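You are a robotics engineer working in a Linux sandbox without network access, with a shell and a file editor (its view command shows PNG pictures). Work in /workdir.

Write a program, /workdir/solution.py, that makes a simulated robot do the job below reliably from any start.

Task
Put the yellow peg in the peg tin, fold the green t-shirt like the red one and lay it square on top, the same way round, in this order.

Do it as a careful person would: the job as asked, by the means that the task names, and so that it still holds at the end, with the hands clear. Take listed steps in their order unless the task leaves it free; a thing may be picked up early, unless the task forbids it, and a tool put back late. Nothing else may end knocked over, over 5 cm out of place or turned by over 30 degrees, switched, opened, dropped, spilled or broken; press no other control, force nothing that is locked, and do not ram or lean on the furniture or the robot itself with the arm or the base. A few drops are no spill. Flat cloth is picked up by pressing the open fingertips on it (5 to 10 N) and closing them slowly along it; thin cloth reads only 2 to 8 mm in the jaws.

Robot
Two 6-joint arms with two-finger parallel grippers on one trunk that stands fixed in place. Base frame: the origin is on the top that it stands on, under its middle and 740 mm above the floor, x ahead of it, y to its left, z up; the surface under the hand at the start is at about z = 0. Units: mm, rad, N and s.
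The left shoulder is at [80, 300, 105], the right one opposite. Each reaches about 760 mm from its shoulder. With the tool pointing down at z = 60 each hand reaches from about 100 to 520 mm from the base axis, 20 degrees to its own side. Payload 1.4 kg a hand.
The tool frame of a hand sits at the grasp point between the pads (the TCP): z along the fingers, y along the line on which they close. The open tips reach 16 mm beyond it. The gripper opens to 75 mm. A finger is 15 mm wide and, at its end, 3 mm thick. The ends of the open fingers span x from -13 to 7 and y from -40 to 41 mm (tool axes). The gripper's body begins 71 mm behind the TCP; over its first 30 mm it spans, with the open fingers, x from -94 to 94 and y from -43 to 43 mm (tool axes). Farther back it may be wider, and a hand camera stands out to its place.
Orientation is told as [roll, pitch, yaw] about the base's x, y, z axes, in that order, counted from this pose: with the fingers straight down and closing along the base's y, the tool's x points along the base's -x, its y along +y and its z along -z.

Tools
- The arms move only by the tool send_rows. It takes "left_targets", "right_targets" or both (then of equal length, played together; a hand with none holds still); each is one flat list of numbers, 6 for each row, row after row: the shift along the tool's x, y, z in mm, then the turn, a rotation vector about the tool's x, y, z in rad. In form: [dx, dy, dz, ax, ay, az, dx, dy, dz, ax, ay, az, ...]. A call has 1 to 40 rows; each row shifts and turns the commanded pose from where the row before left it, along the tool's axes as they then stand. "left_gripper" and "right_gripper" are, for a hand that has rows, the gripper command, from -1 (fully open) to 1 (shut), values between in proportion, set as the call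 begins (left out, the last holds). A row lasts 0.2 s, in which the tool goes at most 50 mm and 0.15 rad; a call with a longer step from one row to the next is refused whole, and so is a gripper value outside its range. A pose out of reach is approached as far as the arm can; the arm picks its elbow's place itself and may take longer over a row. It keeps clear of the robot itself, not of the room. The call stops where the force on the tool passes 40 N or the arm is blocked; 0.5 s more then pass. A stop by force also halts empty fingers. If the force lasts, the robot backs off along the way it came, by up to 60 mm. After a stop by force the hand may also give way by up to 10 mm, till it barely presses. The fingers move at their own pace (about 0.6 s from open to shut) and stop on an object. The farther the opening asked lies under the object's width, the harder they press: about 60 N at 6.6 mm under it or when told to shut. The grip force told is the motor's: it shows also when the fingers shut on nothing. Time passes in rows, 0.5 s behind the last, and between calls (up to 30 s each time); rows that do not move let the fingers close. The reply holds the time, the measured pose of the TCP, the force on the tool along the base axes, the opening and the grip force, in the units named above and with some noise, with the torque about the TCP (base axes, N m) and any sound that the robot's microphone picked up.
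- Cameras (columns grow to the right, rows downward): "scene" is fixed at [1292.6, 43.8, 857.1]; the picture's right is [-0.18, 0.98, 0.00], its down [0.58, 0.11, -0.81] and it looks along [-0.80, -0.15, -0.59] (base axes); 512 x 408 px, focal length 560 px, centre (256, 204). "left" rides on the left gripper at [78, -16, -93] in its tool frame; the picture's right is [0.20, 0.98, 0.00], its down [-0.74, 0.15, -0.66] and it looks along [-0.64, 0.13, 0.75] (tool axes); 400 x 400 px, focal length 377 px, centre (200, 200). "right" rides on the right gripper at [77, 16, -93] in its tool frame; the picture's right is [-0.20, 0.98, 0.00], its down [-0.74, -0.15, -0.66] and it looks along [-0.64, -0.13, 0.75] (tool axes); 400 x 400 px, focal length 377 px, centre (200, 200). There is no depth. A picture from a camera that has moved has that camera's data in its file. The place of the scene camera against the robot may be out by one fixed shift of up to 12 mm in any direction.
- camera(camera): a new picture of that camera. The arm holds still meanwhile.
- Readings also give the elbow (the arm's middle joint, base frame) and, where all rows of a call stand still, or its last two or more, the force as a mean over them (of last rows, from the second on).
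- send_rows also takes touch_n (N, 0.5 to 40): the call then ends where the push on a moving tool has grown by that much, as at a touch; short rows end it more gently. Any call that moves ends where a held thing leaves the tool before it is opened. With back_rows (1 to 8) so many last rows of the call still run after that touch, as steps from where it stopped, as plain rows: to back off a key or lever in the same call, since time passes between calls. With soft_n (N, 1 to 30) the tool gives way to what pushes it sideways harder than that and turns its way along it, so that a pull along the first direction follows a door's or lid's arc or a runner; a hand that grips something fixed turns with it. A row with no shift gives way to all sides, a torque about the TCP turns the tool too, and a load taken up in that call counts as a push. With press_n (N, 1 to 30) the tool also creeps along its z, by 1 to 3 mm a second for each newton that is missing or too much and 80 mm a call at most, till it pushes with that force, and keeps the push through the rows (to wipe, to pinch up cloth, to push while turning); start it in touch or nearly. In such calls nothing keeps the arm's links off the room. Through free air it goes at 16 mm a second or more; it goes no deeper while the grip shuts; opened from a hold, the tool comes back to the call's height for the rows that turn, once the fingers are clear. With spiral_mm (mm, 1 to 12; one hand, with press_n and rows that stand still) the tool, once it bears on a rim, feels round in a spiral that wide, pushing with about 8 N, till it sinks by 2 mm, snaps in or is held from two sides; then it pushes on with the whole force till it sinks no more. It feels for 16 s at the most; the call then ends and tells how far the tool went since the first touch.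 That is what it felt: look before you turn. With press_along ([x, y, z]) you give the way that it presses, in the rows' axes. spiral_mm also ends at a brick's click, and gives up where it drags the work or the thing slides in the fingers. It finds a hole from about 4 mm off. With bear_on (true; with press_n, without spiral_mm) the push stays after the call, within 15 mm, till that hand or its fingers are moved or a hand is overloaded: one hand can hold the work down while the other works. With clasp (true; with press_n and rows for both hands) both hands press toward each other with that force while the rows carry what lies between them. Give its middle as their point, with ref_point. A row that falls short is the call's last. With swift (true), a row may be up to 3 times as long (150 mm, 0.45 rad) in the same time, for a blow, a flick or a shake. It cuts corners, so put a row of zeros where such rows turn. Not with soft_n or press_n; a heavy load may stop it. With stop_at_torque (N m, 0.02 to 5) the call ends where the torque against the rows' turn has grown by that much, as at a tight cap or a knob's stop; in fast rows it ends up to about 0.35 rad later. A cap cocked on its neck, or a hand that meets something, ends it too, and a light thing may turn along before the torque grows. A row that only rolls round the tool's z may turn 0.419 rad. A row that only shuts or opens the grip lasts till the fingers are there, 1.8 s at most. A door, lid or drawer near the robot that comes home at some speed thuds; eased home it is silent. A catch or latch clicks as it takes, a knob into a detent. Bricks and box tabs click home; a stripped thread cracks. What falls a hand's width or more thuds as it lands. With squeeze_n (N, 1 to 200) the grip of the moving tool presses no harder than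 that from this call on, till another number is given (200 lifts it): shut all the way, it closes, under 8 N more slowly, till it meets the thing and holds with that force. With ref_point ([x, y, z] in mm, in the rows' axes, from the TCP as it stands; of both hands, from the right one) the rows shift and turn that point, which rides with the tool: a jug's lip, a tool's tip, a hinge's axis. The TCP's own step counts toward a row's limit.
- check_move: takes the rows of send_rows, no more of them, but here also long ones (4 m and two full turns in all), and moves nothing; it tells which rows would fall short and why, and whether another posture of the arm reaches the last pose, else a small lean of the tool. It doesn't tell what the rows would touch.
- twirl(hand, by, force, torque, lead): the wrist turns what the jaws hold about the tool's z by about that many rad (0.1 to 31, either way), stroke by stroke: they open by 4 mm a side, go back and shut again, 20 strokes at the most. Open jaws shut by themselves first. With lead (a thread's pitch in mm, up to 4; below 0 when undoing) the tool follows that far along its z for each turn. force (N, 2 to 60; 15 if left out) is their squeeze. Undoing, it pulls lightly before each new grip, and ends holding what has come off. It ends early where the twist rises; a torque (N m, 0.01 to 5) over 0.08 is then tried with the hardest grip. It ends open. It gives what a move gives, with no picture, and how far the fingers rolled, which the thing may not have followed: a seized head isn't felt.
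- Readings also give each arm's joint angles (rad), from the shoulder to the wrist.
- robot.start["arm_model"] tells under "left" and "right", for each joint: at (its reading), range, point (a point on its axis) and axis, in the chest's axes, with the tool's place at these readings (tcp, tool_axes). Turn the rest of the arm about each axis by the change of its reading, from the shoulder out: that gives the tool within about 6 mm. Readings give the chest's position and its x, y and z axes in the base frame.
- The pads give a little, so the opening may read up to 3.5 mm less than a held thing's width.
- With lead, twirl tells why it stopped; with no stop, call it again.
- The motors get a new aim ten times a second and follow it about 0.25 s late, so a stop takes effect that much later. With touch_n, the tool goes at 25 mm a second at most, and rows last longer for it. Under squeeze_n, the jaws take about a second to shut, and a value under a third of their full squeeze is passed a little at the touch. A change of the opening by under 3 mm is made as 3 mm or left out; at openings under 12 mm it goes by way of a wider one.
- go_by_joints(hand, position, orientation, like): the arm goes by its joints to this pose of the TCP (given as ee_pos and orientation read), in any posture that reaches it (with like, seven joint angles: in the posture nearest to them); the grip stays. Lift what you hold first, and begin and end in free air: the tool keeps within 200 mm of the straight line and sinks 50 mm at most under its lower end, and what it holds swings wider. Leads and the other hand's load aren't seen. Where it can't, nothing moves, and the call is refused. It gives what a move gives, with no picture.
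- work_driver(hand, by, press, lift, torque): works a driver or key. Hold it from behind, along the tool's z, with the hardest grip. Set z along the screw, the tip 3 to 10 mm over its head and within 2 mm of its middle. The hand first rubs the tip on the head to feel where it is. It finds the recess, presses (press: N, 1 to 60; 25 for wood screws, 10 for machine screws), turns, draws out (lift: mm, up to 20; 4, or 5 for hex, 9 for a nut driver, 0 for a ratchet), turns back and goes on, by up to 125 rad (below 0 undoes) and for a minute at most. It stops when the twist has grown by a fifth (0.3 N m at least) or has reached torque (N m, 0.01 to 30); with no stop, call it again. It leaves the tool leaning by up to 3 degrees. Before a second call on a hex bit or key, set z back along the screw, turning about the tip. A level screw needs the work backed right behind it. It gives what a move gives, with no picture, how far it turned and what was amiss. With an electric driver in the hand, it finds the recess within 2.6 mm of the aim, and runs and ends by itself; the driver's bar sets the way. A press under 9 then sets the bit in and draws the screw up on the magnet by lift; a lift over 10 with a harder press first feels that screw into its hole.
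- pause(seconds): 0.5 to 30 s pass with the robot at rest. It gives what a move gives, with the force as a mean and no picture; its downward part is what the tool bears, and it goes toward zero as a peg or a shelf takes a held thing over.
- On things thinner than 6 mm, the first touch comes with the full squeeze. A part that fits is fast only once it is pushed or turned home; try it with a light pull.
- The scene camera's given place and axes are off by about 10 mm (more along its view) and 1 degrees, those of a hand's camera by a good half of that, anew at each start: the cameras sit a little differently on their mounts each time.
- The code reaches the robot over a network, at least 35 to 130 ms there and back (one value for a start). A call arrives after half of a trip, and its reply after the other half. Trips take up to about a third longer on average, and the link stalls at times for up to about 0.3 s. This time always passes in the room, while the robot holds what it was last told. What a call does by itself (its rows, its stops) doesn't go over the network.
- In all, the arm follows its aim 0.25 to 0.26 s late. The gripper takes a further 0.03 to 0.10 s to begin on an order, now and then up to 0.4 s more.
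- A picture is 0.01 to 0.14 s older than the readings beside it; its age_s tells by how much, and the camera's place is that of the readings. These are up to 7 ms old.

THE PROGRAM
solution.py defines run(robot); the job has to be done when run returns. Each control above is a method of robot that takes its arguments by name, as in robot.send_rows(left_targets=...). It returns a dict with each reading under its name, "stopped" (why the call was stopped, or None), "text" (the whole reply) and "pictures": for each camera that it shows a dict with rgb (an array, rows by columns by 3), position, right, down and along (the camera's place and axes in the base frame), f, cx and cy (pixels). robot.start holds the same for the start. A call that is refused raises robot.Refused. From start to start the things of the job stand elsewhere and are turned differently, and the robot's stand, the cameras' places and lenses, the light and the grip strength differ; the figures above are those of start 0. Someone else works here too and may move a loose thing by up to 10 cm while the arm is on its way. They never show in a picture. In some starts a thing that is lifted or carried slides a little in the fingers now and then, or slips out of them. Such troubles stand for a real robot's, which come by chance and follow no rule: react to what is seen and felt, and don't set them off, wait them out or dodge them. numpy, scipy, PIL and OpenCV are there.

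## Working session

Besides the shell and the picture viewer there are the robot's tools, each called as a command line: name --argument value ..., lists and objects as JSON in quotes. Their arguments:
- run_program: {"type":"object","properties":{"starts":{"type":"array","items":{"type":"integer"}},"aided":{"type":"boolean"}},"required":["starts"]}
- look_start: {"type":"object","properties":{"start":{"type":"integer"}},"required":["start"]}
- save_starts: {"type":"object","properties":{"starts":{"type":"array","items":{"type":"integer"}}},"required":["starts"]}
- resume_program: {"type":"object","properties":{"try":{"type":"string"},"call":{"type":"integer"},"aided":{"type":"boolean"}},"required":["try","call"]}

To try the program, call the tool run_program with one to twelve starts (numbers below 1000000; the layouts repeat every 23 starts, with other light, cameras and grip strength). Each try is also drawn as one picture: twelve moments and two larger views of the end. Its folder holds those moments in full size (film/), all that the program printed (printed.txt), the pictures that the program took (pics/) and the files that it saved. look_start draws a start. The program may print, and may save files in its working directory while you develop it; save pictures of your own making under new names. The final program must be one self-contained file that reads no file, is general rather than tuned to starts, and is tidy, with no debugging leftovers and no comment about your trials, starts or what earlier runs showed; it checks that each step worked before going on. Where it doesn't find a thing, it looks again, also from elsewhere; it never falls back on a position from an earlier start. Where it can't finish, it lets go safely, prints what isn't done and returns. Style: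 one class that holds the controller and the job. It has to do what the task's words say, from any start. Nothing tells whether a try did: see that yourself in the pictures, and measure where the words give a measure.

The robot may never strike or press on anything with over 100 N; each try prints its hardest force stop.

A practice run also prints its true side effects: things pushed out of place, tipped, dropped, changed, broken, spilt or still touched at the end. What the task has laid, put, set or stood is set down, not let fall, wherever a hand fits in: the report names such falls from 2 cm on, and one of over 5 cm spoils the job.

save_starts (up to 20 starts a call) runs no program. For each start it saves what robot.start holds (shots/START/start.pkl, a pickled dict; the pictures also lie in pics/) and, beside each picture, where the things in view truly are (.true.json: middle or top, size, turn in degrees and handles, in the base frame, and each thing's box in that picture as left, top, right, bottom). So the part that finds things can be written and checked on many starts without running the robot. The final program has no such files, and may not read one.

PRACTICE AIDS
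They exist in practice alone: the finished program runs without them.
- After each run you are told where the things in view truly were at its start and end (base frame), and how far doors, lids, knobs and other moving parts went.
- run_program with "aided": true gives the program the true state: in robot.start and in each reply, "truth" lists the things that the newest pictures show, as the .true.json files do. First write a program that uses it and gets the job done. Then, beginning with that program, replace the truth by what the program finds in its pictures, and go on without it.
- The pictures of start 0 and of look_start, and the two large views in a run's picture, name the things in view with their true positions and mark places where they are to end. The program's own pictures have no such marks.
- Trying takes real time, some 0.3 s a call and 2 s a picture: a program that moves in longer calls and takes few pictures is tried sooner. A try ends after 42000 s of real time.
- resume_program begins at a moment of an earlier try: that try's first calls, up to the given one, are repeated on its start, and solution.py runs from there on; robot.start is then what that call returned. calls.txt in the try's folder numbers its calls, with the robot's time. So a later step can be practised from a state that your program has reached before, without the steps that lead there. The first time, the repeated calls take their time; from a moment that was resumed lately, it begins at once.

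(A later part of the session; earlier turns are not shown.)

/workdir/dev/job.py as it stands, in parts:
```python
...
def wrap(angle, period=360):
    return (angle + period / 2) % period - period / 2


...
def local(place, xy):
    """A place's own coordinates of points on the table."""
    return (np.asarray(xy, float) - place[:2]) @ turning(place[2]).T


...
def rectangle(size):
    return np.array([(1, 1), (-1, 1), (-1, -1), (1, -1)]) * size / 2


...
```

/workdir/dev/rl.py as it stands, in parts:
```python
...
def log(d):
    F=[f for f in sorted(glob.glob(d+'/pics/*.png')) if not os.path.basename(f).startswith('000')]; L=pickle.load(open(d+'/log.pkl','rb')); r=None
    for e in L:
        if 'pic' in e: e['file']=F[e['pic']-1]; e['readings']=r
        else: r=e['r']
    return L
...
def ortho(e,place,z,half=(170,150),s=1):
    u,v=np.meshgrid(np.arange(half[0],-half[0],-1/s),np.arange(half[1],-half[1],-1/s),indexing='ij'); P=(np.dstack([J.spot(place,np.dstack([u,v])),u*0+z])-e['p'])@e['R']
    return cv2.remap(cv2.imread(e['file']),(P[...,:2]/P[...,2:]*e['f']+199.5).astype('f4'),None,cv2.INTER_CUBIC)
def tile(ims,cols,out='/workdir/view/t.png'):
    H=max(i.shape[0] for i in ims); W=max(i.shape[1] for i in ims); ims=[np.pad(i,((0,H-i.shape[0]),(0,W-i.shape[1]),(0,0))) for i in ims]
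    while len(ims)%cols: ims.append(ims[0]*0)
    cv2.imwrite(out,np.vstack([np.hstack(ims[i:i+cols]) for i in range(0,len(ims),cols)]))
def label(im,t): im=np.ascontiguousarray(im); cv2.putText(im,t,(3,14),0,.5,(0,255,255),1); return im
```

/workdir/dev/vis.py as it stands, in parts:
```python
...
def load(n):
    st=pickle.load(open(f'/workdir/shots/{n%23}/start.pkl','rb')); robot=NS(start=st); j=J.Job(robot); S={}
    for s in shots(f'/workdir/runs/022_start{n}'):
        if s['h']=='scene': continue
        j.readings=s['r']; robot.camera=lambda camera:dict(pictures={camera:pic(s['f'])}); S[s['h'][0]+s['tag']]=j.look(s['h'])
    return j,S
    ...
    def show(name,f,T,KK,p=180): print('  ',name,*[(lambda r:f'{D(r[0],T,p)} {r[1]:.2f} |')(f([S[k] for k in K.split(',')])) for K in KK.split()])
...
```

run_program --starts '[461,464,465,467,468,470,472,473,475,476,480,482]'

```text
start 461: the program ran to its end; ended at 296 s after 133 calls; force stops 0; side effects: none; picture: runs/024_start461/film.png
truly, at the start (base frame, mm): yellow peg middle [559.0, -326.0, 8.0], turned -97.0 degrees; camp tin top [369.0, -279.0, 4.0], turned 101.0 degrees; green t-shirt middle [328.0, 71.0, 2.0], its own corners (two of the hem, then the upper outer ends) [[566.0, 228.0, 2.0], [552.0, -105.0, 2.0], [203.0, -176.0, 3.0], [224.0, 328.0, 3.0]], the middle of its top edge [125.0, 80.0, 2.0], 100% lying open; dolly peg middle [381.0, -316.0, 12.0], turned -169.0 degrees; dolly peg middle [365.0, -299.0, 12.0], turned 11.0 degrees; peg tin middle [369.0, -279.0, 18.0], turned 101.0 degrees; folded red t-shirt middle [439.0, 394.0, 31.0], turned 89.0 degrees; folded blue t-shirt middle [440.0, 404.0, 10.0], turned 86.0 degrees; battery charger middle [390.0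, -680.0, 150.0], turned -90.0 degrees; battery charger power button middle [432.0, -728.0, 183.0], slid to -0.0 (shut 0.0, open 3.0); lamp battery middle [220.0, -700.0, 141.0], turned 97.0 degrees
truly, at the end (base frame, mm): yellow peg middle [375.0, -258.0, 12.0], turned -169.0 degrees; camp tin top [369.0, -279.0, 4.0], turned 101.0 degrees; green t-shirt middle [435.0, 396.0, 55.0], its own corners (two of the hem, then the upper outer ends) [[346.0, 359.0, 49.0], [362.0, 454.0, 50.0], [391.0, 355.0, 53.0], [394.0, 420.0, 47.0]], the middle of its top edge [328.0, 396.0, 43.0], 28% lying open; lamp battery middle [220.0, -620.0, 141.0], turned 94.0 degrees; dolly peg middle [365.0, -299.0, 12.0], turned 11.0 degrees; dolly peg middle [381.0, -316.0, 12.0], turned -169.0 degrees; folded red t-shirt middle [439.0, 394.0, 31.0], turned 89.0 degrees; peg tin middle [369.0, -279.0, 18.0], turned 101.0 degrees; lamp battery middle [220.0, -700.0, 141.0], turned 97.0 degrees; battery charger middle [390.0, -680.0, 150.0], turned -90.0 degrees; folded blue t-shirt middle [440.0, 404.0, 10.0], turned 86.0 degrees; kitchen scale middle [70.0, -680.0, 129.0], turned 180.0 degrees; battery charger power button middle [432.0, -728.0, 183.0], slid to -0.0 (shut 0.0, open 3.0)
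truly, parts that move: battery charger power button slides from 0 (shut) to 3 (open) mm: -0 at the start, -0 to -0 on the way, -0 at the end

start 464: the program ran to its end; ended at 312 s after 137 calls; force stops 0; side effects: none; picture: runs/024_start464/film.png
truly, at the start (base frame, mm): yellow peg middle [503.0, -175.0, 8.0], turned -135.0 degrees; camp tin top [326.0, -231.0, 4.0], turned 99.0 degrees; green t-shirt middle [357.0, 184.0, 2.0], its own corners (two of the hem, then the upper outer ends) [[599.0, 336.0, 2.0], [577.0, 3.0, 2.0], [226.0, -60.0, 3.0], [259.0, 444.0, 3.0]], the middle of its top edge [155.0, 197.0, 2.0], 100% lying open; dolly peg middle [337.0, -268.0, 12.0], turned -171.0 degrees; dolly peg middle [322.0, -251.0, 12.0], turned 9.0 degrees; peg tin middle [326.0, -231.0, 18.0], turned 99.0 degrees
truly, at the end (base frame, mm): yellow peg middle [328.0, -210.0, 12.0], turned -171.0 degrees; camp tin top [326.0, -231.0, 4.0], turned 99.0 degrees; green t-shirt middle [487.0, 585.0, 54.0], its own corners (two of the hem, then the upper outer ends) [[427.0, 516.0, 48.0], [392.0, 593.0, 47.0], [472.0, 535.0, 58.0], [454.0, 610.0, 46.0]], the middle of its top edge [388.0, 540.0, 43.0], 27% lying open; lamp battery middle [270.0, -520.0, 141.0], turned 94.0 degrees; kitchen scale tare button middle [65.0, -494.0, 139.0], slid to -0.0 (shut 0.0, open 2.0); kitchen scale middle [120.0, -580.0, 129.0], turned 180.0 degrees; battery charger middle [440.0, -580.0, 150.0], turned -90.0 degrees; dolly peg middle [337.0, -268.0, 12.0], turned -171.0 degrees; dolly peg middle [322.0, -251.0, 12.0], turned 9.0 degrees; peg tin middle [326.0, -231.0, 18.0], turned 99.0 degrees; folded red t-shirt middle [460.0, 587.0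, 31.0], turned 124.0 degrees; folded blue t-shirt middle [458.0, 598.0, 10.0], turned 122.0 degrees
truly, parts that move: kitchen scale tare button slides from 0 (shut) to 2 (open) mm: -0 at the start, -0 to -0 on the way, -0 at the end

start 465: the program ran to its end; ended at 321 s after 137 calls; force stops 0; side effects: none; picture: runs/024_start465/film.png
truly, at the start (base frame, mm): yellow peg middle [425.0, -208.0, 8.0], turned -144.0 degrees; camp tin top [286.0, -239.0, 4.0], turned 84.0 degrees; green t-shirt middle [366.0, 131.0, 2.0], its own corners (two of the hem, then the upper outer ends) [[599.0, 295.0, 2.0], [596.0, -38.0, 2.0], [249.0, -120.0, 3.0], [254.0, 385.0, 3.0]], the middle of its top edge [163.0, 133.0, 2.0], 100% lying open; dolly peg middle [287.0, -277.0, 12.0], turned 174.0 degrees; peg tin middle [286.0, -239.0, 18.0], turned 84.0 degrees; dolly peg middle [277.0, -257.0, 12.0], turned -6.0 degrees; kitchen scale tare button middle [65.0, -494.0, 139.0], slid to -0.0 (shut 0.0, open 2.0); kitchen scale middle [120.0, -580.0, 129.0], turned 180.0 degrees
truly, at the end (base frame, mm): yellow peg middle [297.0, -216.0, 12.0], turned 173.0 degrees; camp tin top [286.0, -239.0, 4.0], turned 84.0 degrees; green t-shirt middle [367.0, 567.0, 54.0], its own corners (two of the hem, then the upper outer ends) [[290.0, 508.0, 48.0], [273.0, 586.0, 46.0], [356.0, 507.0, 57.0], [309.0, 601.0, 53.0]], the middle of its top edge [266.0, 543.0, 41.0], 27% lying open; lamp battery middle [270.0, -520.0, 141.0], turned 94.0 degrees; kitchen scale tare button middle [65.0, -494.0, 139.0], slid to -0.0 (shut 0.0, open 2.0); kitchen scale middle [120.0, -580.0, 129.0], turned 180.0 degrees; battery charger middle [440.0, -580.0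, 150.0], turned -90.0 degrees; dolly peg middle [287.0, -277.0, 12.0], turned 174.0 degrees; dolly peg middle [277.0, -257.0, 12.0], turned -6.0 degrees; peg tin middle [286.0, -239.0, 18.0], turned 84.0 degrees; folded red t-shirt middle [375.0, 580.0, 31.0], turned 103.0 degrees; folded blue t-shirt middle [373.0, 582.0, 10.0], turned 101.0 degrees
truly, parts that move: kitchen scale tare button slides from 0 (shut) to 2 (open) mm: -0 at the start, -0 to -0 on the way, -0 at the end

start 467: the program ran to its end; ended at 17 s after 8 calls; force stops 0; side effects: none; picture: runs/024_start467/film.png
truly, at the start (base frame, mm): yellow peg middle [523.0, -215.0, 8.0], turned -65.0 degrees; camp tin top [326.0, -161.0, 4.0], turned 94.0 degrees; green t-shirt middle [348.0, 156.0, 2.0], its own corners (two of the hem, then the upper outer ends) [[585.0, 315.0, 2.0], [574.0, -18.0, 2.0], [225.0, -92.0, 3.0], [241.0, 412.0, 3.0]], the middle of its top edge [145.0, 163.0, 2.0], 100% lying open; dolly peg middle [334.0, -198.0, 12.0], turned -176.0 degrees; dolly peg middle [321.0, -180.0, 12.0], turned 4.0 degrees; peg tin middle [326.0, -161.0, 18.0], turned 94.0 degrees; folded red t-shirt middle [422.0, 504.0, 31.0], turned 102.0 degrees; folded blue t-shirt middle [419.0, 506.0, 10.0], turned 100.0 degrees; lamp battery middle [220.0, -520.0, 141.0], turned 94.0 degrees; kitchen scale middle [70.0, -580.0, 129.0], turned 180.0 degrees
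truly, at the end (base frame, mm): yellow peg middle [523.0, -215.0, 8.0], turned -65.0 degrees; camp tin top [326.0, -161.0, 4.0], turned 94.0 degrees; green t-shirt middle [348.0, 156.0, 2.0], its own corners (two of the hem, then the upper outer ends) [[585.0, 315.0, 2.0], [574.0, -18.0, 2.0], [225.0, -92.0, 3.0], [241.0, 412.0, 3.0]], the middle of its top edge [145.0, 163.0, 2.0], 100% lying open; lamp battery middle [220.0, -520.0, 141.0], turned 94.0 degrees; lamp battery middle [220.0, -600.0, 141.0], turned 97.0 degrees; battery charger middle [390.0, -580.0, 150.0], turned -90.0 degrees; kitchen scale middle [70.0, -580.0, 129.0], turned 180.0 degrees; folded red t-shirt middle [422.0, 504.0, 31.0], turned 102.0 degrees; dolly peg middle [334.0, -198.0, 12.0], turned -176.0 degrees; dolly peg middle [321.0, -180.0, 12.0], turned 4.0 degrees; folded blue t-shirt middle [419.0, 506.0, 10.0], turned 100.0 degrees; peg tin middle [326.0, -161.0, 18.0], turned 94.0 degrees

start 468: the program ran to its end; ended at 292 s after 129 calls; force stops 0; side effects: none; picture: runs/024_start468/film.png
truly, at the start (base frame, mm): yellow peg middle [462.0, -295.0, 8.0], turned -125.0 degrees; camp tin top [391.0, -140.0, 4.0], turned 93.0 degrees; green t-shirt middle [386.0, 155.0, 2.0], its own corners (two of the hem, then the upper outer ends) [[612.0, 329.0, 2.0], [623.0, -4.0, 2.0], [279.0, -101.0, 3.0], [263.0, 403.0, 3.0]], the middle of its top edge [183.0, 148.0, 2.0], 100% lying open; dolly peg middle [398.0, -177.0, 12.0], turned -177.0 degrees; dolly peg middle [385.0, -159.0, 12.0], turned 3.0 degrees; peg tin middle [391.0, -140.0, 18.0], turned 93.0 degrees; folded red t-shirt middle [495.0, 546.0, 31.0], turned 92.0 degrees; folded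 blue t-shirt middle [495.0, 554.0, 10.0], turned 89.0 degrees; kitchen scale tare button middle [65.0, -494.0, 139.0], slid to -0.0 (shut 0.0, open 2.0); kitchen scale middle [120.0, -580.0, 129.0], turned 180.0 degrees
truly, at the end (base frame, mm): yellow peg middle [396.0, -104.0, 12.0], turned -167.0 degrees; camp tin top [403.0, -148.0, 4.0], turned 103.0 degrees; green t-shirt middle [488.0, 549.0, 55.0], its own corners (two of the hem, then the upper outer ends) [[409.0, 511.0, 49.0], [412.0, 582.0, 48.0], [447.0, 567.0, 51.0], [432.0, 585.0, 56.0]], the middle of its top edge [384.0, 558.0, 43.0], 26% lying open; lamp battery middle [270.0, -520.0, 141.0], turned 94.0 degrees; lamp battery middle [270.0, -600.0, 141.0], turned 97.0 degrees; kitchen scale tare button middle [65.0, -494.0, 139.0], slid to -0.0 (shut 0.0, open 2.0); kitchen scale middle [120.0, -580.0, 129.0], turned 180.0 degrees; battery charger middle [440.0, -580.0, 150.0], turned -90.0 degrees; folded red t-shirt middle [495.0, 546.0, 31.0], turned 92.0 degrees; folded blue t-shirt middle [495.0, 554.0, 10.0], turned 89.0 degrees; peg tin middle [403.0, -148.0, 18.0], turned 103.0 degrees; dolly peg middle [387.0, -123.0, 12.0], turned 13.0 degrees; dolly peg middle [406.0, -135.0, 12.0], turned -167.0 degrees
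truly, parts that move: kitchen scale tare button slides from 0 (shut) to 2 (open) mm: -0 at the start, -0 to -0 on the way, -0 at the end

start 470: the program ran to its end; ended at 291 s after 126 calls; force stops 0; side effects: none; picture: runs/024_start470/film.png
truly, at the start (base frame, mm): yellow peg middle [453.0, -163.0, 8.0], turned 39.0 degrees; camp tin top [302.0, -185.0, 4.0], turned 91.0 degrees; green t-shirt middle [355.0, 143.0, 2.0], its own corners (two of the hem, then the upper outer ends) [[579.0, 319.0, 2.0], [593.0, -14.0, 2.0], [251.0, -114.0, 3.0], [230.0, 390.0, 3.0]], the middle of its top edge [152.0, 134.0, 2.0], 100% lying open; dolly peg middle [308.0, -222.0, 12.0], turned -179.0 degrees; dolly peg middle [295.0, -204.0, 12.0], turned 1.0 degrees; peg tin middle [302.0, -185.0, 18.0], turned 91.0 degrees; folded red t-shirt middle [480.0, 574.0, 31.0], turned 104.0 degrees; folded blue t-shirt middle [478.0, 576.0, 10.0], turned 101.0 degrees
truly, at the end (base frame, mm): yellow peg middle [310.0, -163.0, 12.0], turned 0.0 degrees; camp tin top [302.0, -185.0, 4.0], turned 91.0 degrees; green t-shirt middle [477.0, 569.0, 55.0], its own corners (two of the hem, then the upper outer ends) [[398.0, 501.0, 49.0], [385.0, 596.0, 44.0], [465.0, 530.0, 56.0], [421.0, 603.0, 58.0]], the middle of its top edge [381.0, 543.0, 44.0], 26% lying open; lamp battery middle [270.0, -520.0, 141.0], turned 94.0 degrees; battery charger middle [440.0, -580.0, 150.0], turned -90.0 degrees; dolly peg middle [308.0, -222.0, 12.0], turned -179.0 degrees; dolly peg middle [295.0, -204.0, 12.0], turned 1.0 degrees; peg tin middle [302.0, -185.0, 18.0], turned 91.0 degrees; folded red t-shirt middle [480.0, 574.0, 31.0], turned 104.0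 degrees; folded blue t-shirt middle [478.0, 576.0, 10.0], turned 101.0 degrees

start 472: the program ran to its end; ended at 291 s after 130 calls; force stops 0; side effects: none; picture: runs/024_start472/film.png
truly, at the start (base frame, mm): yellow peg middle [511.0, -317.0, 8.0], turned 84.0 degrees; camp tin top [351.0, -311.0, 4.0], turned 124.0 degrees; green t-shirt middle [345.0, 55.0, 2.0], its own corners (two of the hem, then the upper outer ends) [[566.0, 235.0, 2.0], [586.0, -97.0, 2.0], [246.0, -204.0, 3.0], [215.0, 299.0, 3.0]], the middle of its top edge [142.0, 42.0, 2.0], 100% lying open; dolly peg middle [376.0, -340.0, 12.0], turned -146.0 degrees; peg tin middle [351.0, -311.0, 18.0], turned 124.0 degrees; dolly peg middle [356.0, -331.0, 12.0], turned 34.0 degrees; folded red t-shirt middle [362.0, 487.0, 31.0], turned 71.0 degrees; folded blue t-shirt middle [367.0, 493.0, 10.0], turned 69.0 degrees; lamp battery middle [270.0, -620.0, 141.0], turned 94.0 degrees; battery charger middle [440.0, -680.0, 150.0], turned -90.0 degrees
truly, at the end (base frame, mm): yellow peg middle [343.0, -294.0, 12.0], turned 35.0 degrees; camp tin top [351.0, -311.0, 4.0], turned 124.0 degrees; green t-shirt middle [360.0, 483.0, 54.0], its own corners (two of the hem, then the upper outer ends) [[251.0, 463.0, 48.0], [301.0, 564.0, 48.0], [322.0, 456.0, 53.0], [349.0, 538.0, 51.0]], the middle of its top edge [256.0, 494.0, 47.0], 26% lying open; lamp battery middle [270.0, -620.0, 141.0], turned 94.0 degrees; folded red t-shirt middle [362.0, 487.0, 31.0], turned 71.0 degrees; dolly peg middle [356.0, -331.0, 12.0], turned 34.0 degrees; peg tin middle [351.0, -311.0, 18.0], turned 124.0 degrees; dolly peg middle [376.0, -340.0, 12.0], turned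 -146.0 degrees; folded blue t-shirt middle [367.0, 493.0, 10.0], turned 69.0 degrees; kitchen scale middle [120.0, -680.0, 129.0], turned 180.0 degrees; battery charger middle [440.0, -680.0, 150.0], turned -90.0 degrees

start 473: the program ran to its end; ended at 17 s after 8 calls; force stops 0; side effects: none; picture: runs/024_start473/film.png
truly, at the start (base frame, mm): yellow peg middle [542.0, -146.0, 8.0], turned 111.0 degrees; camp tin top [308.0, -237.0, 4.0], turned 71.0 degrees; green t-shirt middle [331.0, 171.0, 2.0], its own corners (two of the hem, then the upper outer ends) [[559.0, 342.0, 2.0], [566.0, 9.0, 2.0], [221.0, -84.0, 3.0], [211.0, 421.0, 3.0]], the middle of its top edge [128.0, 167.0, 2.0], 100% lying open; dolly peg middle [301.0, -274.0, 12.0], turned 161.0 degrees; peg tin middle [308.0, -237.0, 18.0], turned 71.0 degrees; dolly peg middle [296.0, -253.0, 12.0], turned -19.0 degrees; folded red t-shirt middle [388.0, 554.0, 31.0], turned 79.0 degrees; folded blue t-shirt middle [391.0, 565.0, 10.0], turned 76.0 degrees; kitchen scale tare button middle [15.0, -494.0, 139.0], slid to -0.0 (shut 0.0, open 2.0); kitchen scale middle [70.0, -580.0, 129.0], turned 180.0 degrees
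truly, at the end (base frame, mm): yellow peg middle [542.0, -146.0, 8.0], turned 111.0 degrees; camp tin top [308.0, -237.0, 4.0], turned 71.0 degrees; green t-shirt middle [331.0, 171.0, 2.0], its own corners (two of the hem, then the upper outer ends) [[559.0, 342.0, 2.0], [566.0, 9.0, 2.0], [221.0, -84.0, 3.0], [211.0, 421.0, 3.0]], the middle of its top edge [128.0, 167.0, 2.0], 100% lying open; lamp battery middle [220.0, -520.0, 141.0], turned 94.0 degrees; battery charger middle [390.0, -580.0, 150.0], turned -90.0 degrees; kitchen scale tare button middle [15.0, -494.0, 139.0], slid to -0.0 (shut 0.0, open 2.0); kitchen scale middle [70.0, -580.0, 129.0], turned 180.0 degrees; dolly peg middle [301.0, -274.0, 12.0], turned 161.0 degrees; folded red t-shirt middle [388.0, 554.0, 31.0], turned 79.0 degrees; dolly peg middle [296.0, -253.0, 12.0], turned -19.0 degrees; peg tin middle [308.0, -237.0, 18.0], turned 71.0 degrees; folded blue t-shirt middle [391.0, 565.0, 10.0], turned 76.0 degrees
truly, parts that move: kitchen scale tare button slides from 0 (shut) to 2 (open) mm: -0 at the start, -0 to -0 on the way, -0 at the end

start 475: the program ran to its end; ended at 16 s after 8 calls; force stops 0; side effects: none; picture: runs/024_start475/film.png
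truly, at the start (base frame, mm): yellow peg middle [482.0, -188.0, 8.0], turned 67.0 degrees; camp tin top [347.0, -225.0, 4.0], turned 119.0 degrees; green t-shirt middle [326.0, 146.0, 2.0], its own corners (two of the hem, then the upper outer ends) [[567.0, 299.0, 2.0], [547.0, -34.0, 2.0], [197.0, -99.0, 3.0], [226.0, 405.0, 3.0]], the middle of its top edge [123.0, 158.0, 2.0], 100% lying open; dolly peg middle [370.0, -256.0, 12.0], turned -151.0 degrees; dolly peg middle [350.0, -245.0, 12.0], turned 29.0 degrees; peg tin middle [347.0, -225.0, 18.0], turned 119.0 degrees; lamp battery middle [220.0, -520.0, 141.0], turned 94.0 degrees; kitchen scale middle [70.0, -580.0, 129.0], turned 180.0 degrees
truly, at the end (base frame, mm): yellow peg middle [482.0, -188.0, 8.0], turned 67.0 degrees; camp tin top [347.0, -225.0, 4.0], turned 119.0 degrees; green t-shirt middle [326.0, 146.0, 2.0], its own corners (two of the hem, then the upper outer ends) [[567.0, 299.0, 2.0], [547.0, -34.0, 2.0], [197.0, -99.0, 3.0], [226.0, 405.0, 3.0]], the middle of its top edge [123.0, 158.0, 2.0], 100% lying open; peg tin middle [347.0, -225.0, 18.0], turned 119.0 degrees; dolly peg middle [350.0, -245.0, 12.0], turned 29.0 degrees; dolly peg middle [370.0, -256.0, 12.0], turned -151.0 degrees; lamp battery middle [220.0, -520.0, 141.0], turned 94.0 degrees; kitchen scale tare button middle [15.0, -494.0, 139.0], slid to -0.0 (shut 0.0, open 2.0); kitchen scale middle [70.0, -580.0, 129.0], turned 180.0 degrees; lamp battery middle [220.0, -600.0, 141.0], turned 97.0 degrees
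truly, parts that move: kitchen scale tare button slides from 0 (shut) to 2 (open) mm: -0 at the start, -0 to -0 on the way, -0 at the end

start 476: the program ran to its end; ended at 204 s after 93 calls; force stops 0; side effects: none; picture: runs/024_start476/film.png
truly, at the start (base frame, mm): yellow peg middle [473.0, -204.0, 8.0], turned -53.0 degrees; camp tin top [317.0, -258.0, 4.0], turned 102.0 degrees; green t-shirt middle [346.0, 147.0, 2.0], its own corners (two of the hem, then the upper outer ends) [[578.0, 313.0, 2.0], [577.0, -20.0, 2.0], [230.0, -105.0, 3.0], [232.0, 400.0, 3.0]], the middle of its top edge [143.0, 148.0, 2.0], 100% lying open; dolly peg middle [330.0, -294.0, 12.0], turned -168.0 degrees; dolly peg middle [315.0, -278.0, 12.0], turned 12.0 degrees; peg tin middle [317.0, -258.0, 18.0], turned 102.0 degrees; folded red t-shirt middle [453.0, 532.0, 31.0], turned 118.0 degrees; folded blue t-shirt middle [450.0, 543.0, 10.0], turned 115.0 degrees; lamp battery middle [270.0, -570.0, 141.0], turned 94.0 degrees; battery charger middle [440.0, -630.0, 150.0], turned -90.0 degrees; lamp battery middle [270.0, -650.0, 141.0], turned 97.0 degrees; kitchen scale middle [120.0, -630.0, 129.0], turned 180.0 degrees
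truly, at the end (base frame, mm): yellow peg middle [472.0, -202.0, 8.0], turned -53.0 degrees; camp tin top [317.0, -258.0, 4.0], turned 102.0 degrees; green t-shirt middle [346.0, 147.0, 2.0], its own corners (two of the hem, then the upper outer ends) [[578.0, 313.0, 2.0], [577.0, -20.0, 2.0], [230.0, -105.0, 3.0], [232.0, 400.0, 3.0]], the middle of its top edge [143.0, 148.0, 2.0], 100% lying open; lamp battery middle [270.0, -570.0, 141.0], turned 94.0 degrees; lamp battery middle [270.0, -650.0, 141.0], turned 97.0 degrees; kitchen scale middle [120.0, -630.0, 129.0], turned 180.0 degrees; dolly peg middle [330.0, -294.0, 12.0], turned -168.0 degrees; dolly peg middle [315.0, -278.0, 12.0], turned 12.0 degrees; peg tin middle [317.0, -258.0, 18.0], turned 102.0 degrees; battery charger middle [440.0, -630.0, 150.0], turned -90.0 degrees; folded red t-shirt middle [453.0, 532.0, 31.0], turned 118.0 degrees; folded blue t-shirt middle [450.0, 543.0, 10.0], turned 115.0 degrees

start 480: the program ran to its end; ended at 17 s after 8 calls; force stops 0; side effects: none; picture: runs/024_start480/film.png
truly, at the start (base frame, mm): yellow peg middle [550.0, -78.0, 8.0], turned 119.0 degrees; camp tin top [404.0, -212.0, 4.0], turned 94.0 degrees; green t-shirt middle [325.0, 166.0, 2.0], its own corners (two of the hem, then the upper outer ends) [[563.0, 323.0, 2.0], [549.0, -10.0, 2.0], [199.0, -81.0, 3.0], [221.0, 423.0, 3.0]], the middle of its top edge [122.0, 175.0, 2.0], 100% lying open; dolly peg middle [412.0, -250.0, 12.0], turned -176.0 degrees; dolly peg middle [398.0, -231.0, 12.0], turned 4.0 degrees; peg tin middle [404.0, -212.0, 18.0], turned 94.0 degrees; lamp battery middle [270.0, -520.0, 141.0], turned 94.0 degrees; kitchen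 scale tare button middle [65.0, -494.0, 139.0], slid to -0.0 (shut 0.0, open 2.0); kitchen scale middle [120.0, -580.0, 129.0], turned 180.0 degrees
truly, at the end (base frame, mm): yellow peg middle [550.0, -78.0, 8.0], turned 119.0 degrees; camp tin top [404.0, -212.0, 4.0], turned 94.0 degrees; green t-shirt middle [325.0, 166.0, 2.0], its own corners (two of the hem, then the upper outer ends) [[563.0, 323.0, 2.0], [549.0, -10.0, 2.0], [199.0, -81.0, 3.0], [221.0, 423.0, 3.0]], the middle of its top edge [122.0, 175.0, 2.0], 100% lying open; lamp battery middle [270.0, -520.0, 141.0], turned 94.0 degrees; lamp battery middle [270.0, -600.0, 141.0], turned 97.0 degrees; kitchen scale tare button middle [65.0, -494.0, 139.0], slid to -0.0 (shut 0.0, open 2.0); kitchen scale middle [120.0, -580.0, 129.0], turned 180.0 degrees; battery charger middle [440.0, -580.0, 150.0], turned -90.0 degrees; dolly peg middle [398.0, -231.0, 12.0], turned 4.0 degrees; dolly peg middle [412.0, -250.0, 12.0], turned -176.0 degrees; peg tin middle [404.0, -212.0, 18.0], turned 94.0 degrees
truly, parts that move: kitchen scale tare button slides from 0 (shut) to 2 (open) mm: -0 at the start, -0 to -0 on the way, -0 at the end

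start 482: the program ran to its end; ended at 281 s after 124 calls; force stops 0; side effects: none; picture: runs/024_start482/film.png
truly, at the start (base frame, mm): yellow peg middle [464.0, -291.0, 8.0], turned -58.0 degrees; camp tin top [262.0, -186.0, 4.0], turned 66.0 degrees; green t-shirt middle [338.0, 168.0, 2.0], its own corners (two of the hem, then the upper outer ends) [[582.0, 315.0, 2.0], [555.0, -17.0, 2.0], [203.0, -75.0, 3.0], [244.0, 428.0, 3.0]], the middle of its top edge [136.0, 184.0, 2.0], 100% lying open; dolly peg middle [251.0, -223.0, 12.0], turned 156.0 degrees; peg tin middle [262.0, -186.0, 18.0], turned 66.0 degrees; dolly peg middle [248.0, -201.0, 12.0], turned -24.0 degrees; folded red t-shirt middle [467.0, 524.0, 31.0], turned 98.0 degrees; folded blue t-shirt middle [465.0, 528.0, 10.0], turned 95.0 degrees; kitchen scale tare button middle [65.0, -494.0, 139.0], slid to -0.0 (shut 0.0, open 2.0); kitchen scale middle [120.0, -580.0, 129.0], turned 180.0 degrees
truly, at the end (base frame, mm): yellow peg middle [279.0, -166.0, 12.0], turned -24.0 degrees; camp tin top [262.0, -186.0, 4.0], turned 66.0 degrees; green t-shirt middle [468.0, 534.0, 55.0], its own corners (two of the hem, then the upper outer ends) [[390.0, 479.0, 49.0], [391.0, 569.0, 46.0], [451.0, 484.0, 54.0], [419.0, 575.0, 63.0]], the middle of its top edge [366.0, 516.0, 43.0], 27% lying open; lamp battery middle [270.0, -520.0, 141.0], turned 94.0 degrees; kitchen scale middle [120.0, -580.0, 129.0], turned 180.0 degrees; battery charger middle [440.0, -580.0, 150.0], turned -90.0 degrees; dolly peg middle [251.0, -223.0, 12.0], turned 156.0 degrees; dolly peg middle [248.0, -201.0, 12.0], turned -24.0 degrees; peg tin middle [262.0, -186.0, 18.0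], turned 66.0 degrees; folded red t-shirt middle [467.0, 525.0, 31.0], turned 98.0 degrees; folded blue t-shirt middle [465.0, 528.0, 10.0], turned 95.0 degrees
truly, parts that move: kitchen scale tare button slides from 0 (shut) to 2 (open) mm: -0 at the start, -0 to -0 on the way, -0 at the end
```

```bash
cd /workdir/runs; cat > ../dev/show.sh <<'E'
#!/bin/bash
# show.sh dir from to
awk -v a="$2" -v b="${3:-ZZZ}" '$0~a{p=1} $0~b{p=0} p' $1/out.txt | sed -e 's/ t=[0-9.]* w=[0-9]*//' -e 's/\. / /g' -e 's/\.\]/]/g' -e 's/  */ /g' -e 's/\[ /[/g' | cut -c1-200
E
chmod +x ../dev/show.sh; for n in 467 473 475 480; do echo "== $n"; ../dev/show.sh 024_start$n looking; done; echo == 476; ../dev/show.sh 024_start476 calib | head -30; echo == 468; ../dev/show.sh 024_start468 calib 'folding the sides'; grep -h 'held tin' 024*/out.txt | cut -d' ' -f4- | tr '\n' ';'; grep -c '!!' 024*/out.txt
```

```text
== 467
#0 ===== looking over the table
#4 find the green shirt pic 1 [167.9 218.7 -6 ] 0.83
#5 travel right [172 -56 232] err [84 71 89] F [0 1 2] gap 75.0
#5 !! None ["right hand out of reach, approached as far as the arm can: row 5 (row 5: the arm would meet the robot's body; short by 20.0 mm and 0.017 rad)"]
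#6 travel right [172 -56 232] err [84 71 89] F [2 0 2] gap 75.0
#6 !! None ["right hand out of reach, approached as far as the arm can: row 1 (row 1: the arm would meet the robot's body; short by 24.0 mm and 0.052 rad)"]
Stopped: the right arm is blocked on its way Not done: looking over the table, putting the peg in the tin, folding the sides in, folding the shirt across, turning the shirt, lining the shirt up with t
== 473
#0 ===== looking over the table
#4 find the green shirt pic 1 [105.4 86 9 ] 0.96
#5 travel right [177 -58 252] err [104 65 135] F [5 1 6] gap 75.1
#5 !! None ["right hand out of reach, approached as far as the arm can: row 5 (row 5: the arm would meet the robot's body; short by 21.0 mm and 0.035 rad)"]
#6 travel right [177 -58 251] err [104 65 134] F [6 2 5] gap 75.1
#6 !! None ["right hand out of reach, approached as far as the arm can: row 1 (row 1: the arm would meet the robot's body; short by 25.0 mm and 0.035 rad)"]
Stopped: the right arm is blocked on its way Not done: looking over the table, putting the peg in the tin, folding the sides in, folding the shirt across, turning the shirt, lining the shirt up with t
== 475
#0 ===== looking over the table
#4 find the green shirt pic 1 [129 196.6 3 ] 0.94
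#5 travel right [180 -165 100] err [102 -41 -39] F [0 2 1] gap 74.9
#5 !! None ["right hand out of reach, approached as far as the arm can: row 10 (row 10: the arm would meet the robot's body; short by 12.0 mm and 0.105 rad)"]
#6 travel right [179 -165 100] err [102 -41 -39] F [1 1 2] gap 74.9
#6 !! None ["right hand out of reach, approached as far as the arm can: row 1 (row 1: the arm would meet the robot's body; short by 9.0 mm and 0.087 rad)"]
Stopped: the right arm is blocked on its way Not done: looking over the table, putting the peg in the tin, folding the sides in, folding the shirt across, turning the shirt, lining the shirt up with t
#8 let_go right [179 -165 100] err [0 0 0] F [1 0 1] gap 74.9
The right hand could not withdraw: the right hand can't reach [179 -165 130].
== 480
#0 ===== looking over the table
#4 find the green shirt pic 1 [123 221.4 -3 ] 0.92
#5 travel right [172 -54 233] err [98 71 90] F [2 -1 -0] gap 75.1
#5 !! None ["right hand out of reach, approached as far as the arm can: row 5 (row 5: the arm would meet the robot's body; short by 23.0 mm and 0.035 rad)"]
#6 travel right [172 -54 232] err [98 72 90] F [1 0 1] gap 75.1
#6 !! None ["right hand out of reach, approached as far as the arm can: row 1 (row 1: the arm would meet the robot's body; short by 24.0 mm and 0.052 rad)"]
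Stopped: the right arm is blocked on its way Not done: looking over the table, putting the peg in the tin, folding the sides in, folding the shirt across, turning the shirt, lining the shirt up with t
== 476
#8 calib 3.3 [125.3 167 -1.7]
#17 calib 3.9 [141.9 147.9 -0.8]
#22 calib 2.3 [145.5 148.1 -0.6]
#22 ===== putting the peg in the tin
#24 find the peg tin pic 10 [314 -258 12] 0.91
#26 find the peg tin pic 11 [314 -256 12] 1.22
#26 find the yellow peg pic 11 [464 -204 124] 1.21
#31 pick_peg right [470 -198 30] err [0 2 4] F [2 1 1] gap 42.0
#32 pick_peg right [472 -200 10] err [2 2 7] F [0 0 2] gap 42.0
#33 pick_peg right [471 -201 7] err [1 1 4] F [0 1 2] gap 15.5
#34 rise right [468 -200 44] err [-3 0 -9] F [-2 -0 -3] gap 15.5
#35 set_peg_down right [287 -242 53] err [2 -2 0] F [4 1 1] gap 15.5
#36 held tin [302 -244 102] 0.51
#37 set_peg_down right [469 -199 54] err [-2 1 2] F [-8 -1 -2] gap 15.5
#38 set_peg_down right [473 -198 13] err [2 2 8] F [0 -0 2] gap 15.5
#39 set_peg_down right [473 -199 12] err [2 2 8] F [-1 0 1] gap 28.4
#40 rise right [475 -199 98] err [2 0 -12] F [-1 0 -2] gap 28.4
#42 find the peg tin pic 15 [314 -258 12] 1.1
#42 find the yellow peg pic 15 [464 -204 124] 1.09
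#47 pick_peg right [473 -201 32] err [1 1 6] F [3 1 1] gap 41.7
#48 pick_peg right [473 -202 11] err [2 1 8] F [-1 0 1] gap 41.7
#49 pick_peg right [472 -202 7] err [1 1 4] F [-1 -0 0] gap 15.5
#50 rise right [469 -202 43] err [-3 -0 -10] F [-1 0 -2] gap 15.5
#51 set_peg_down right [287 -244 52] err [2 -2 -1] F [5 0 1] gap 15.5
#52 held tin [300 -242 102] 0.53
#53 set_peg_down right [473 -201 54] err [1 2 1] F [-1 -0 0] gap 15.5
#54 set_peg_down right [472 -201 13] err [1 1 7] F [0 0 1] gap 15.5
#55 set_peg_down right [472 -201 10] err [0 1 4] F [-2 0 0] gap 28.4
#56 rise right [471 -203 100] err [-1 -2 -10] F [-6 -0 -4] gap 28.4
#58 find the peg tin pic 19 [314 -258 12] 1.11
== 468
#8 calib 1.2 [187.6 143 2.4]
#17 calib 2.9 [182.9 147.5 1.9]
#22 calib 2.6 [185.9 149.5 1.9]
#22 ===== putting the peg in the tin
#24 find the peg tin pic 10 [394 -138 3] 0.85
#26 find the peg tin pic 11 [394 -138 3] 1.3
#26 find the yellow peg pic 11 [468 -294 56] 1.39
#31 pick_peg right [463 -294 33] err [1 -0 7] F [-1 -0 2] gap 42.0
#32 pick_peg right [463 -293 9] err [1 0 6] F [-0 -1 2] gap 42.0
#33 pick_peg right [462 -293 7] err [1 0 4] F [1 0 2] gap 15.2
#34 rise right [459 -294 45] err [-3 -0 -8] F [-1 0 -2] gap 15.2
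#35 set_peg_down right [368 -119 51] err [0 -1 -2] F [5 2 0] gap 15.2
#36 held tin [390 -138 3] 0.5
#37 set_peg_down right [388 -116 53] err [-3 1 1] F [-3 -1 -1] gap 15.2
#38 set_peg_down right [395 -114 15] err [1 4 6] F [1 0 1] gap 15.2
#39 set_peg_down right [395 -115 13] err [1 3 4] F [-0 0 1] gap 28.4
#40 rise right [394 -115 103] err [-1 0 -7] F [-4 -2 -2] gap 28.4
#42 find the peg tin pic 15 [396 -138 3] 1.31
#42 find the yellow peg pic 15 [398 -110 0] 1.3
held tin [ 368. -280.   12.] 0.69;held tin [ 324. -234.   12.] 0.54;held tin [ 284. -236.  174.] 0.6;held tin [ 390. -138.    3.] 0.5;held tin [ 298. -184.    3.] 0.46;held tin [ 352. -312.   36.] 0.7;held tin [ 302. -244.  102.] 0.51;held tin [ 300. -242.  102.] 0.53;held tin [ 302. -244.  102.] 0.52;held tin [ 302. -244.  102.] 0.52;held tin [ 260. -182.  156.] 0.6;024_start461/out.txt:0
024_start464/out.txt:0
024_start465/out.txt:0
024_start467/out.txt:2
024_start468/out.txt:0
024_start470/out.txt:0
024_start472/out.txt:0
024_start473/out.txt:2
024_start475/out.txt:2
024_start476/out.txt:0
024_start480/out.txt:2
024_start482/out.txt:0
```

```bash
cd /workdir/dev; ./show.sh ../runs/024_start468 'folding the sides' 'turning' | grep -v rise; cat > v.py <<'E'
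from rl import *
L=log('../runs/024_start468'); ims=[label(cv2.imread(e['file'])[120:400,30:400],str(e['n'])) for e in L if e['name']=='camera' and e['k']['camera']=='scene'][:8]
L=log('../runs/024_start476'); e=[e for e in L if e['n']==36][0]; ims.append(cv2.resize(cv2.imread(e['file']),(280,280))); ims.append(ortho(e,np.array([317,-258,12.]),35,(110,95),1.25))
tile(ims,5)
E
python3 v.py
```

```text
#43 ===== folding the sides in
#45 find the shirt pic 16 [187 142.6 3 ] 1.43
#47 sleeve [184.1 149 1.4] other 163.9
#49 pinch right [329 -70 32] err [2 -1 40] F [2 -0 22] gap 40.0
#50 pinch right [326 -66 1] err [-1 3 10] F [1 -0 4] gap 0.0
#51 pinch right [324 -70 32] err [-3 -0 -5] F [-1 -1 -3] gap 40.0
#52 pinch right [328 -62 1] err [1 1 11] F [3 1 6] gap 40.0
#53 pinch right [328 -61 1] err [1 1 12] F [0 -0 6] gap 3.2
#54 fold_side right [308 141 25] err [2 -3 9] F [0 -1 1] gap 3.2
#56 fold_side right [307 206 59] err [3 -3 -11] F [-1 -3 -2] gap 18.4
#61 find the shirt pic 20 [187.9 117.3 6 ] 1.07
#63 sleeve [184.1 115.8 3.8] other 76.7
#65 pinch left [309 345 -0] err [3 -1 8] F [2 0 7] gap 40.0
#66 pinch left [308 343 -0] err [2 -4 9] F [0 0 7] gap 3.0
#67 fold_side left [307 139 22] err [1 -2 6] F [-0 2 3] gap 3.0
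#69 fold_side left [311 77 70] err [1 1 0] F [-4 4 -2] gap 18.0
#74 find the folded shirt pic 24 [389.1 150.6 1.9 434.1 170.8] 1
#74 ===== folding the shirt across
#76 slide left [384 110 3] err [2 -1 9] F [1 0 6] gap 74.8
#77 slide left [367 26 5] err [4 11 11] F [-5 7 3] gap 74.8
#78 slide left [364 15 5] err [4 11 11] F [-5 7 3] gap 74.8
#81 find the folded shirt pic 25 [378.9 62.8 -2 438.2 169.9] 1
#83 neck left [163.6 70.3 -2 ] [1.6 -7.3 -4.2]
#86 neck right [163.6 70.3 -2 ] [1.8 -2.9 -3.9]
#88 fold_across left [186 132 52] err [2 -2 2] F [3 1 2] gap 45.8
#88 fold_across right [171 -4 56] err [1 2 6] F [0 -2 -0] gap 45.8
#89 pinch left [186 131 6] err [1 -2 9] F [3 4 12] gap 46.0
#89 pinch right [169 -2 8] err [-1 3 11] F [0 -2 10] gap 45.8
#90 pinch left [194 124 7] err [9 -9 11] F [0 1 9] gap 2.8
#90 pinch right [174 8 9] err [4 13 13] F [-1 -0 6] gap 3.2
#91 together left [584 116 31] err [-2 -4 9] F [-6 0 1] gap 2.4
#91 together right [579 -16 32] err [-5 4 10] F [-8 -2 -1] gap 3.2
#93 together left [591 209 81] err [2 -2 -8] F [11 -1 1] gap 20.4
#93 together right [582 -107 86] err [2 3 -4] F [2 1 1] gap 20.2
#96 find the folded shirt pic 29 [524.7 57.4 176.5 216.7 180 ] 1
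```

View /workdir/view/t.png

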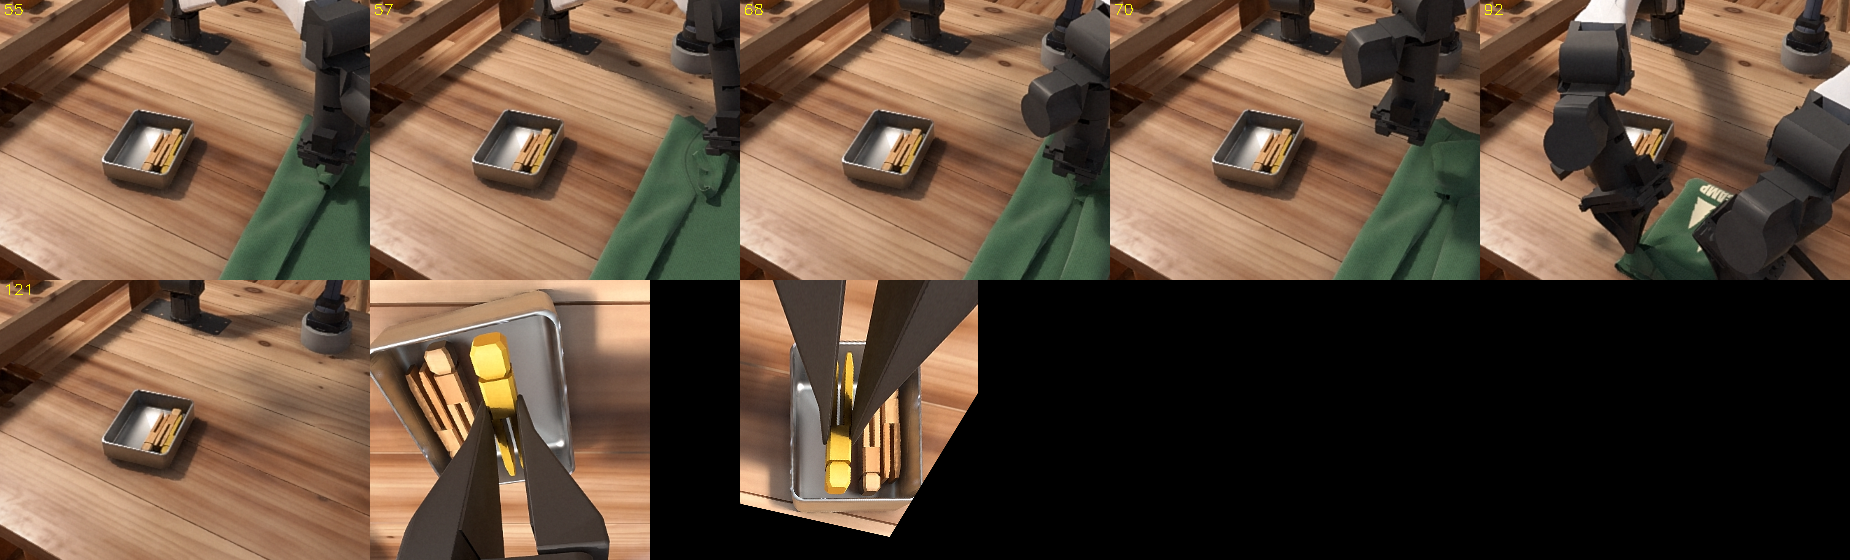

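```bash
cd /workdir/dev; cat > stages.py <<'E'
"""per run: strip, packet after the fold, before the draw, on the pile (red outline drawn), side view"""
from rl import *
cols=[]
for d in sys.argv[1:]:
    if not os.path.exists(d+'/end.pkl'): continue
    L=log(d); P=[e for e in L if 'p' in e]; st={s['stage']:s for s in (pickle.load(open(f,'rb')) for f in glob.glob(d+'/state_*.pkl'))}; END=pickle.load(open(d+'/end.pkl','rb')); col=[]
    aim=lambda e:e['p'][:2]-e['R'][:2,2]*e['p'][2]/e['R'][2,2]
    def last(stage,pl): E=[e for e in P if e['stage']==stage and e['p'][2]>300 and np.hypot(*(aim(e)-pl[:2]))<170]; return E[-1] if E else None
    for stage,pl,z in(('folding the shirt across',st['turning the shirt']['cloth'],12),('lining the shirt up with the pile',np.r_[st['laying the shirt on the pile']['cloth'][:2],END['pile'][2]],12),('checking the pile',END['pile'],55)):
        e=last(stage,pl); im=ortho(e,pl,z,(135,120)) if e else np.zeros((270,240,3),'u1'); cv2.rectangle(im,(120-94,135-114),(120+94,135+114),(0,255,255),1); col.append(label(im,d[-3:]))
    E=[e for e in P if e['stage']=='side']; col.append(cv2.resize(cv2.imread(E[0]['file'])[20:300,40:360],(240,210),interpolation=cv2.INTER_AREA) if E else np.zeros((210,240,3),'u1')); cols.append(np.vstack(col))
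    c,p=END['cloth'],END['pile']; print(d[-3:],'off',J.local(p,c[:2]).round(),round(J.wrap(c[2]-p[2])),'size',END['size'].round(),'before',J.local(np.r_[p[:2],J.wrap(p[2],180)],st['laying the shirt on the pile']['cloth'][:2]).round(),round(J.wrap(st['laying the shirt on the pile']['cloth'][2]-p[2])),st['laying the shirt on the pile']['size'].round(),'pile',p.round(),open(d+'/out.txt').read().strip().split('\n')[-1][:50])
cv2.imwrite('/workdir/view/t.png',np.hstack(cols))
E
python3 stages.py ../runs/024_*
```

```text
461 off [-5.  4.] 3 size [211. 202.] before [  -2. -230.] -1 [219. 191.] pile [434. 400.   1.] The peg is in the tin and the green shirt lies fol
464 off [ 11. -14.] -10 size [209. 189.] before [  -7. -231.] -3 [152. 187.] pile [458. 590.  35.] Stopped: the green shirt lies 35 mm off the red on
465 off [-11. -13.] 0 size [208. 195.] before [  -9. -229.] -1 [215. 188.] pile [370. 582.  15.] The peg is in the tin and the green shirt lies fol
468 off [-7.  1.] -3 size [216. 185.] before [  -3. -231.] 0 [220. 182.] pile [494. 554.   4.] The peg is in the tin and the green shirt lies fol
470 off [-5. -3.] 3 size [206. 192.] before [  -1. -227.] 0 [210. 182.] pile [478. 578.  15.] The peg is in the tin and the green shirt lies fol
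472 off [-6. -6.] 4 size [202. 187.] before [  -6. -229.] -1 [207. 185.] pile [360. 492. -15.] The peg is in the tin and the green shirt lies fol
482 off [-4.  1.] 5 size [210. 193.] before [  -6. -227.] 1 [218. 183.] pile [474. 534.   9.] The peg is in the tin and the green shirt lies fol
```

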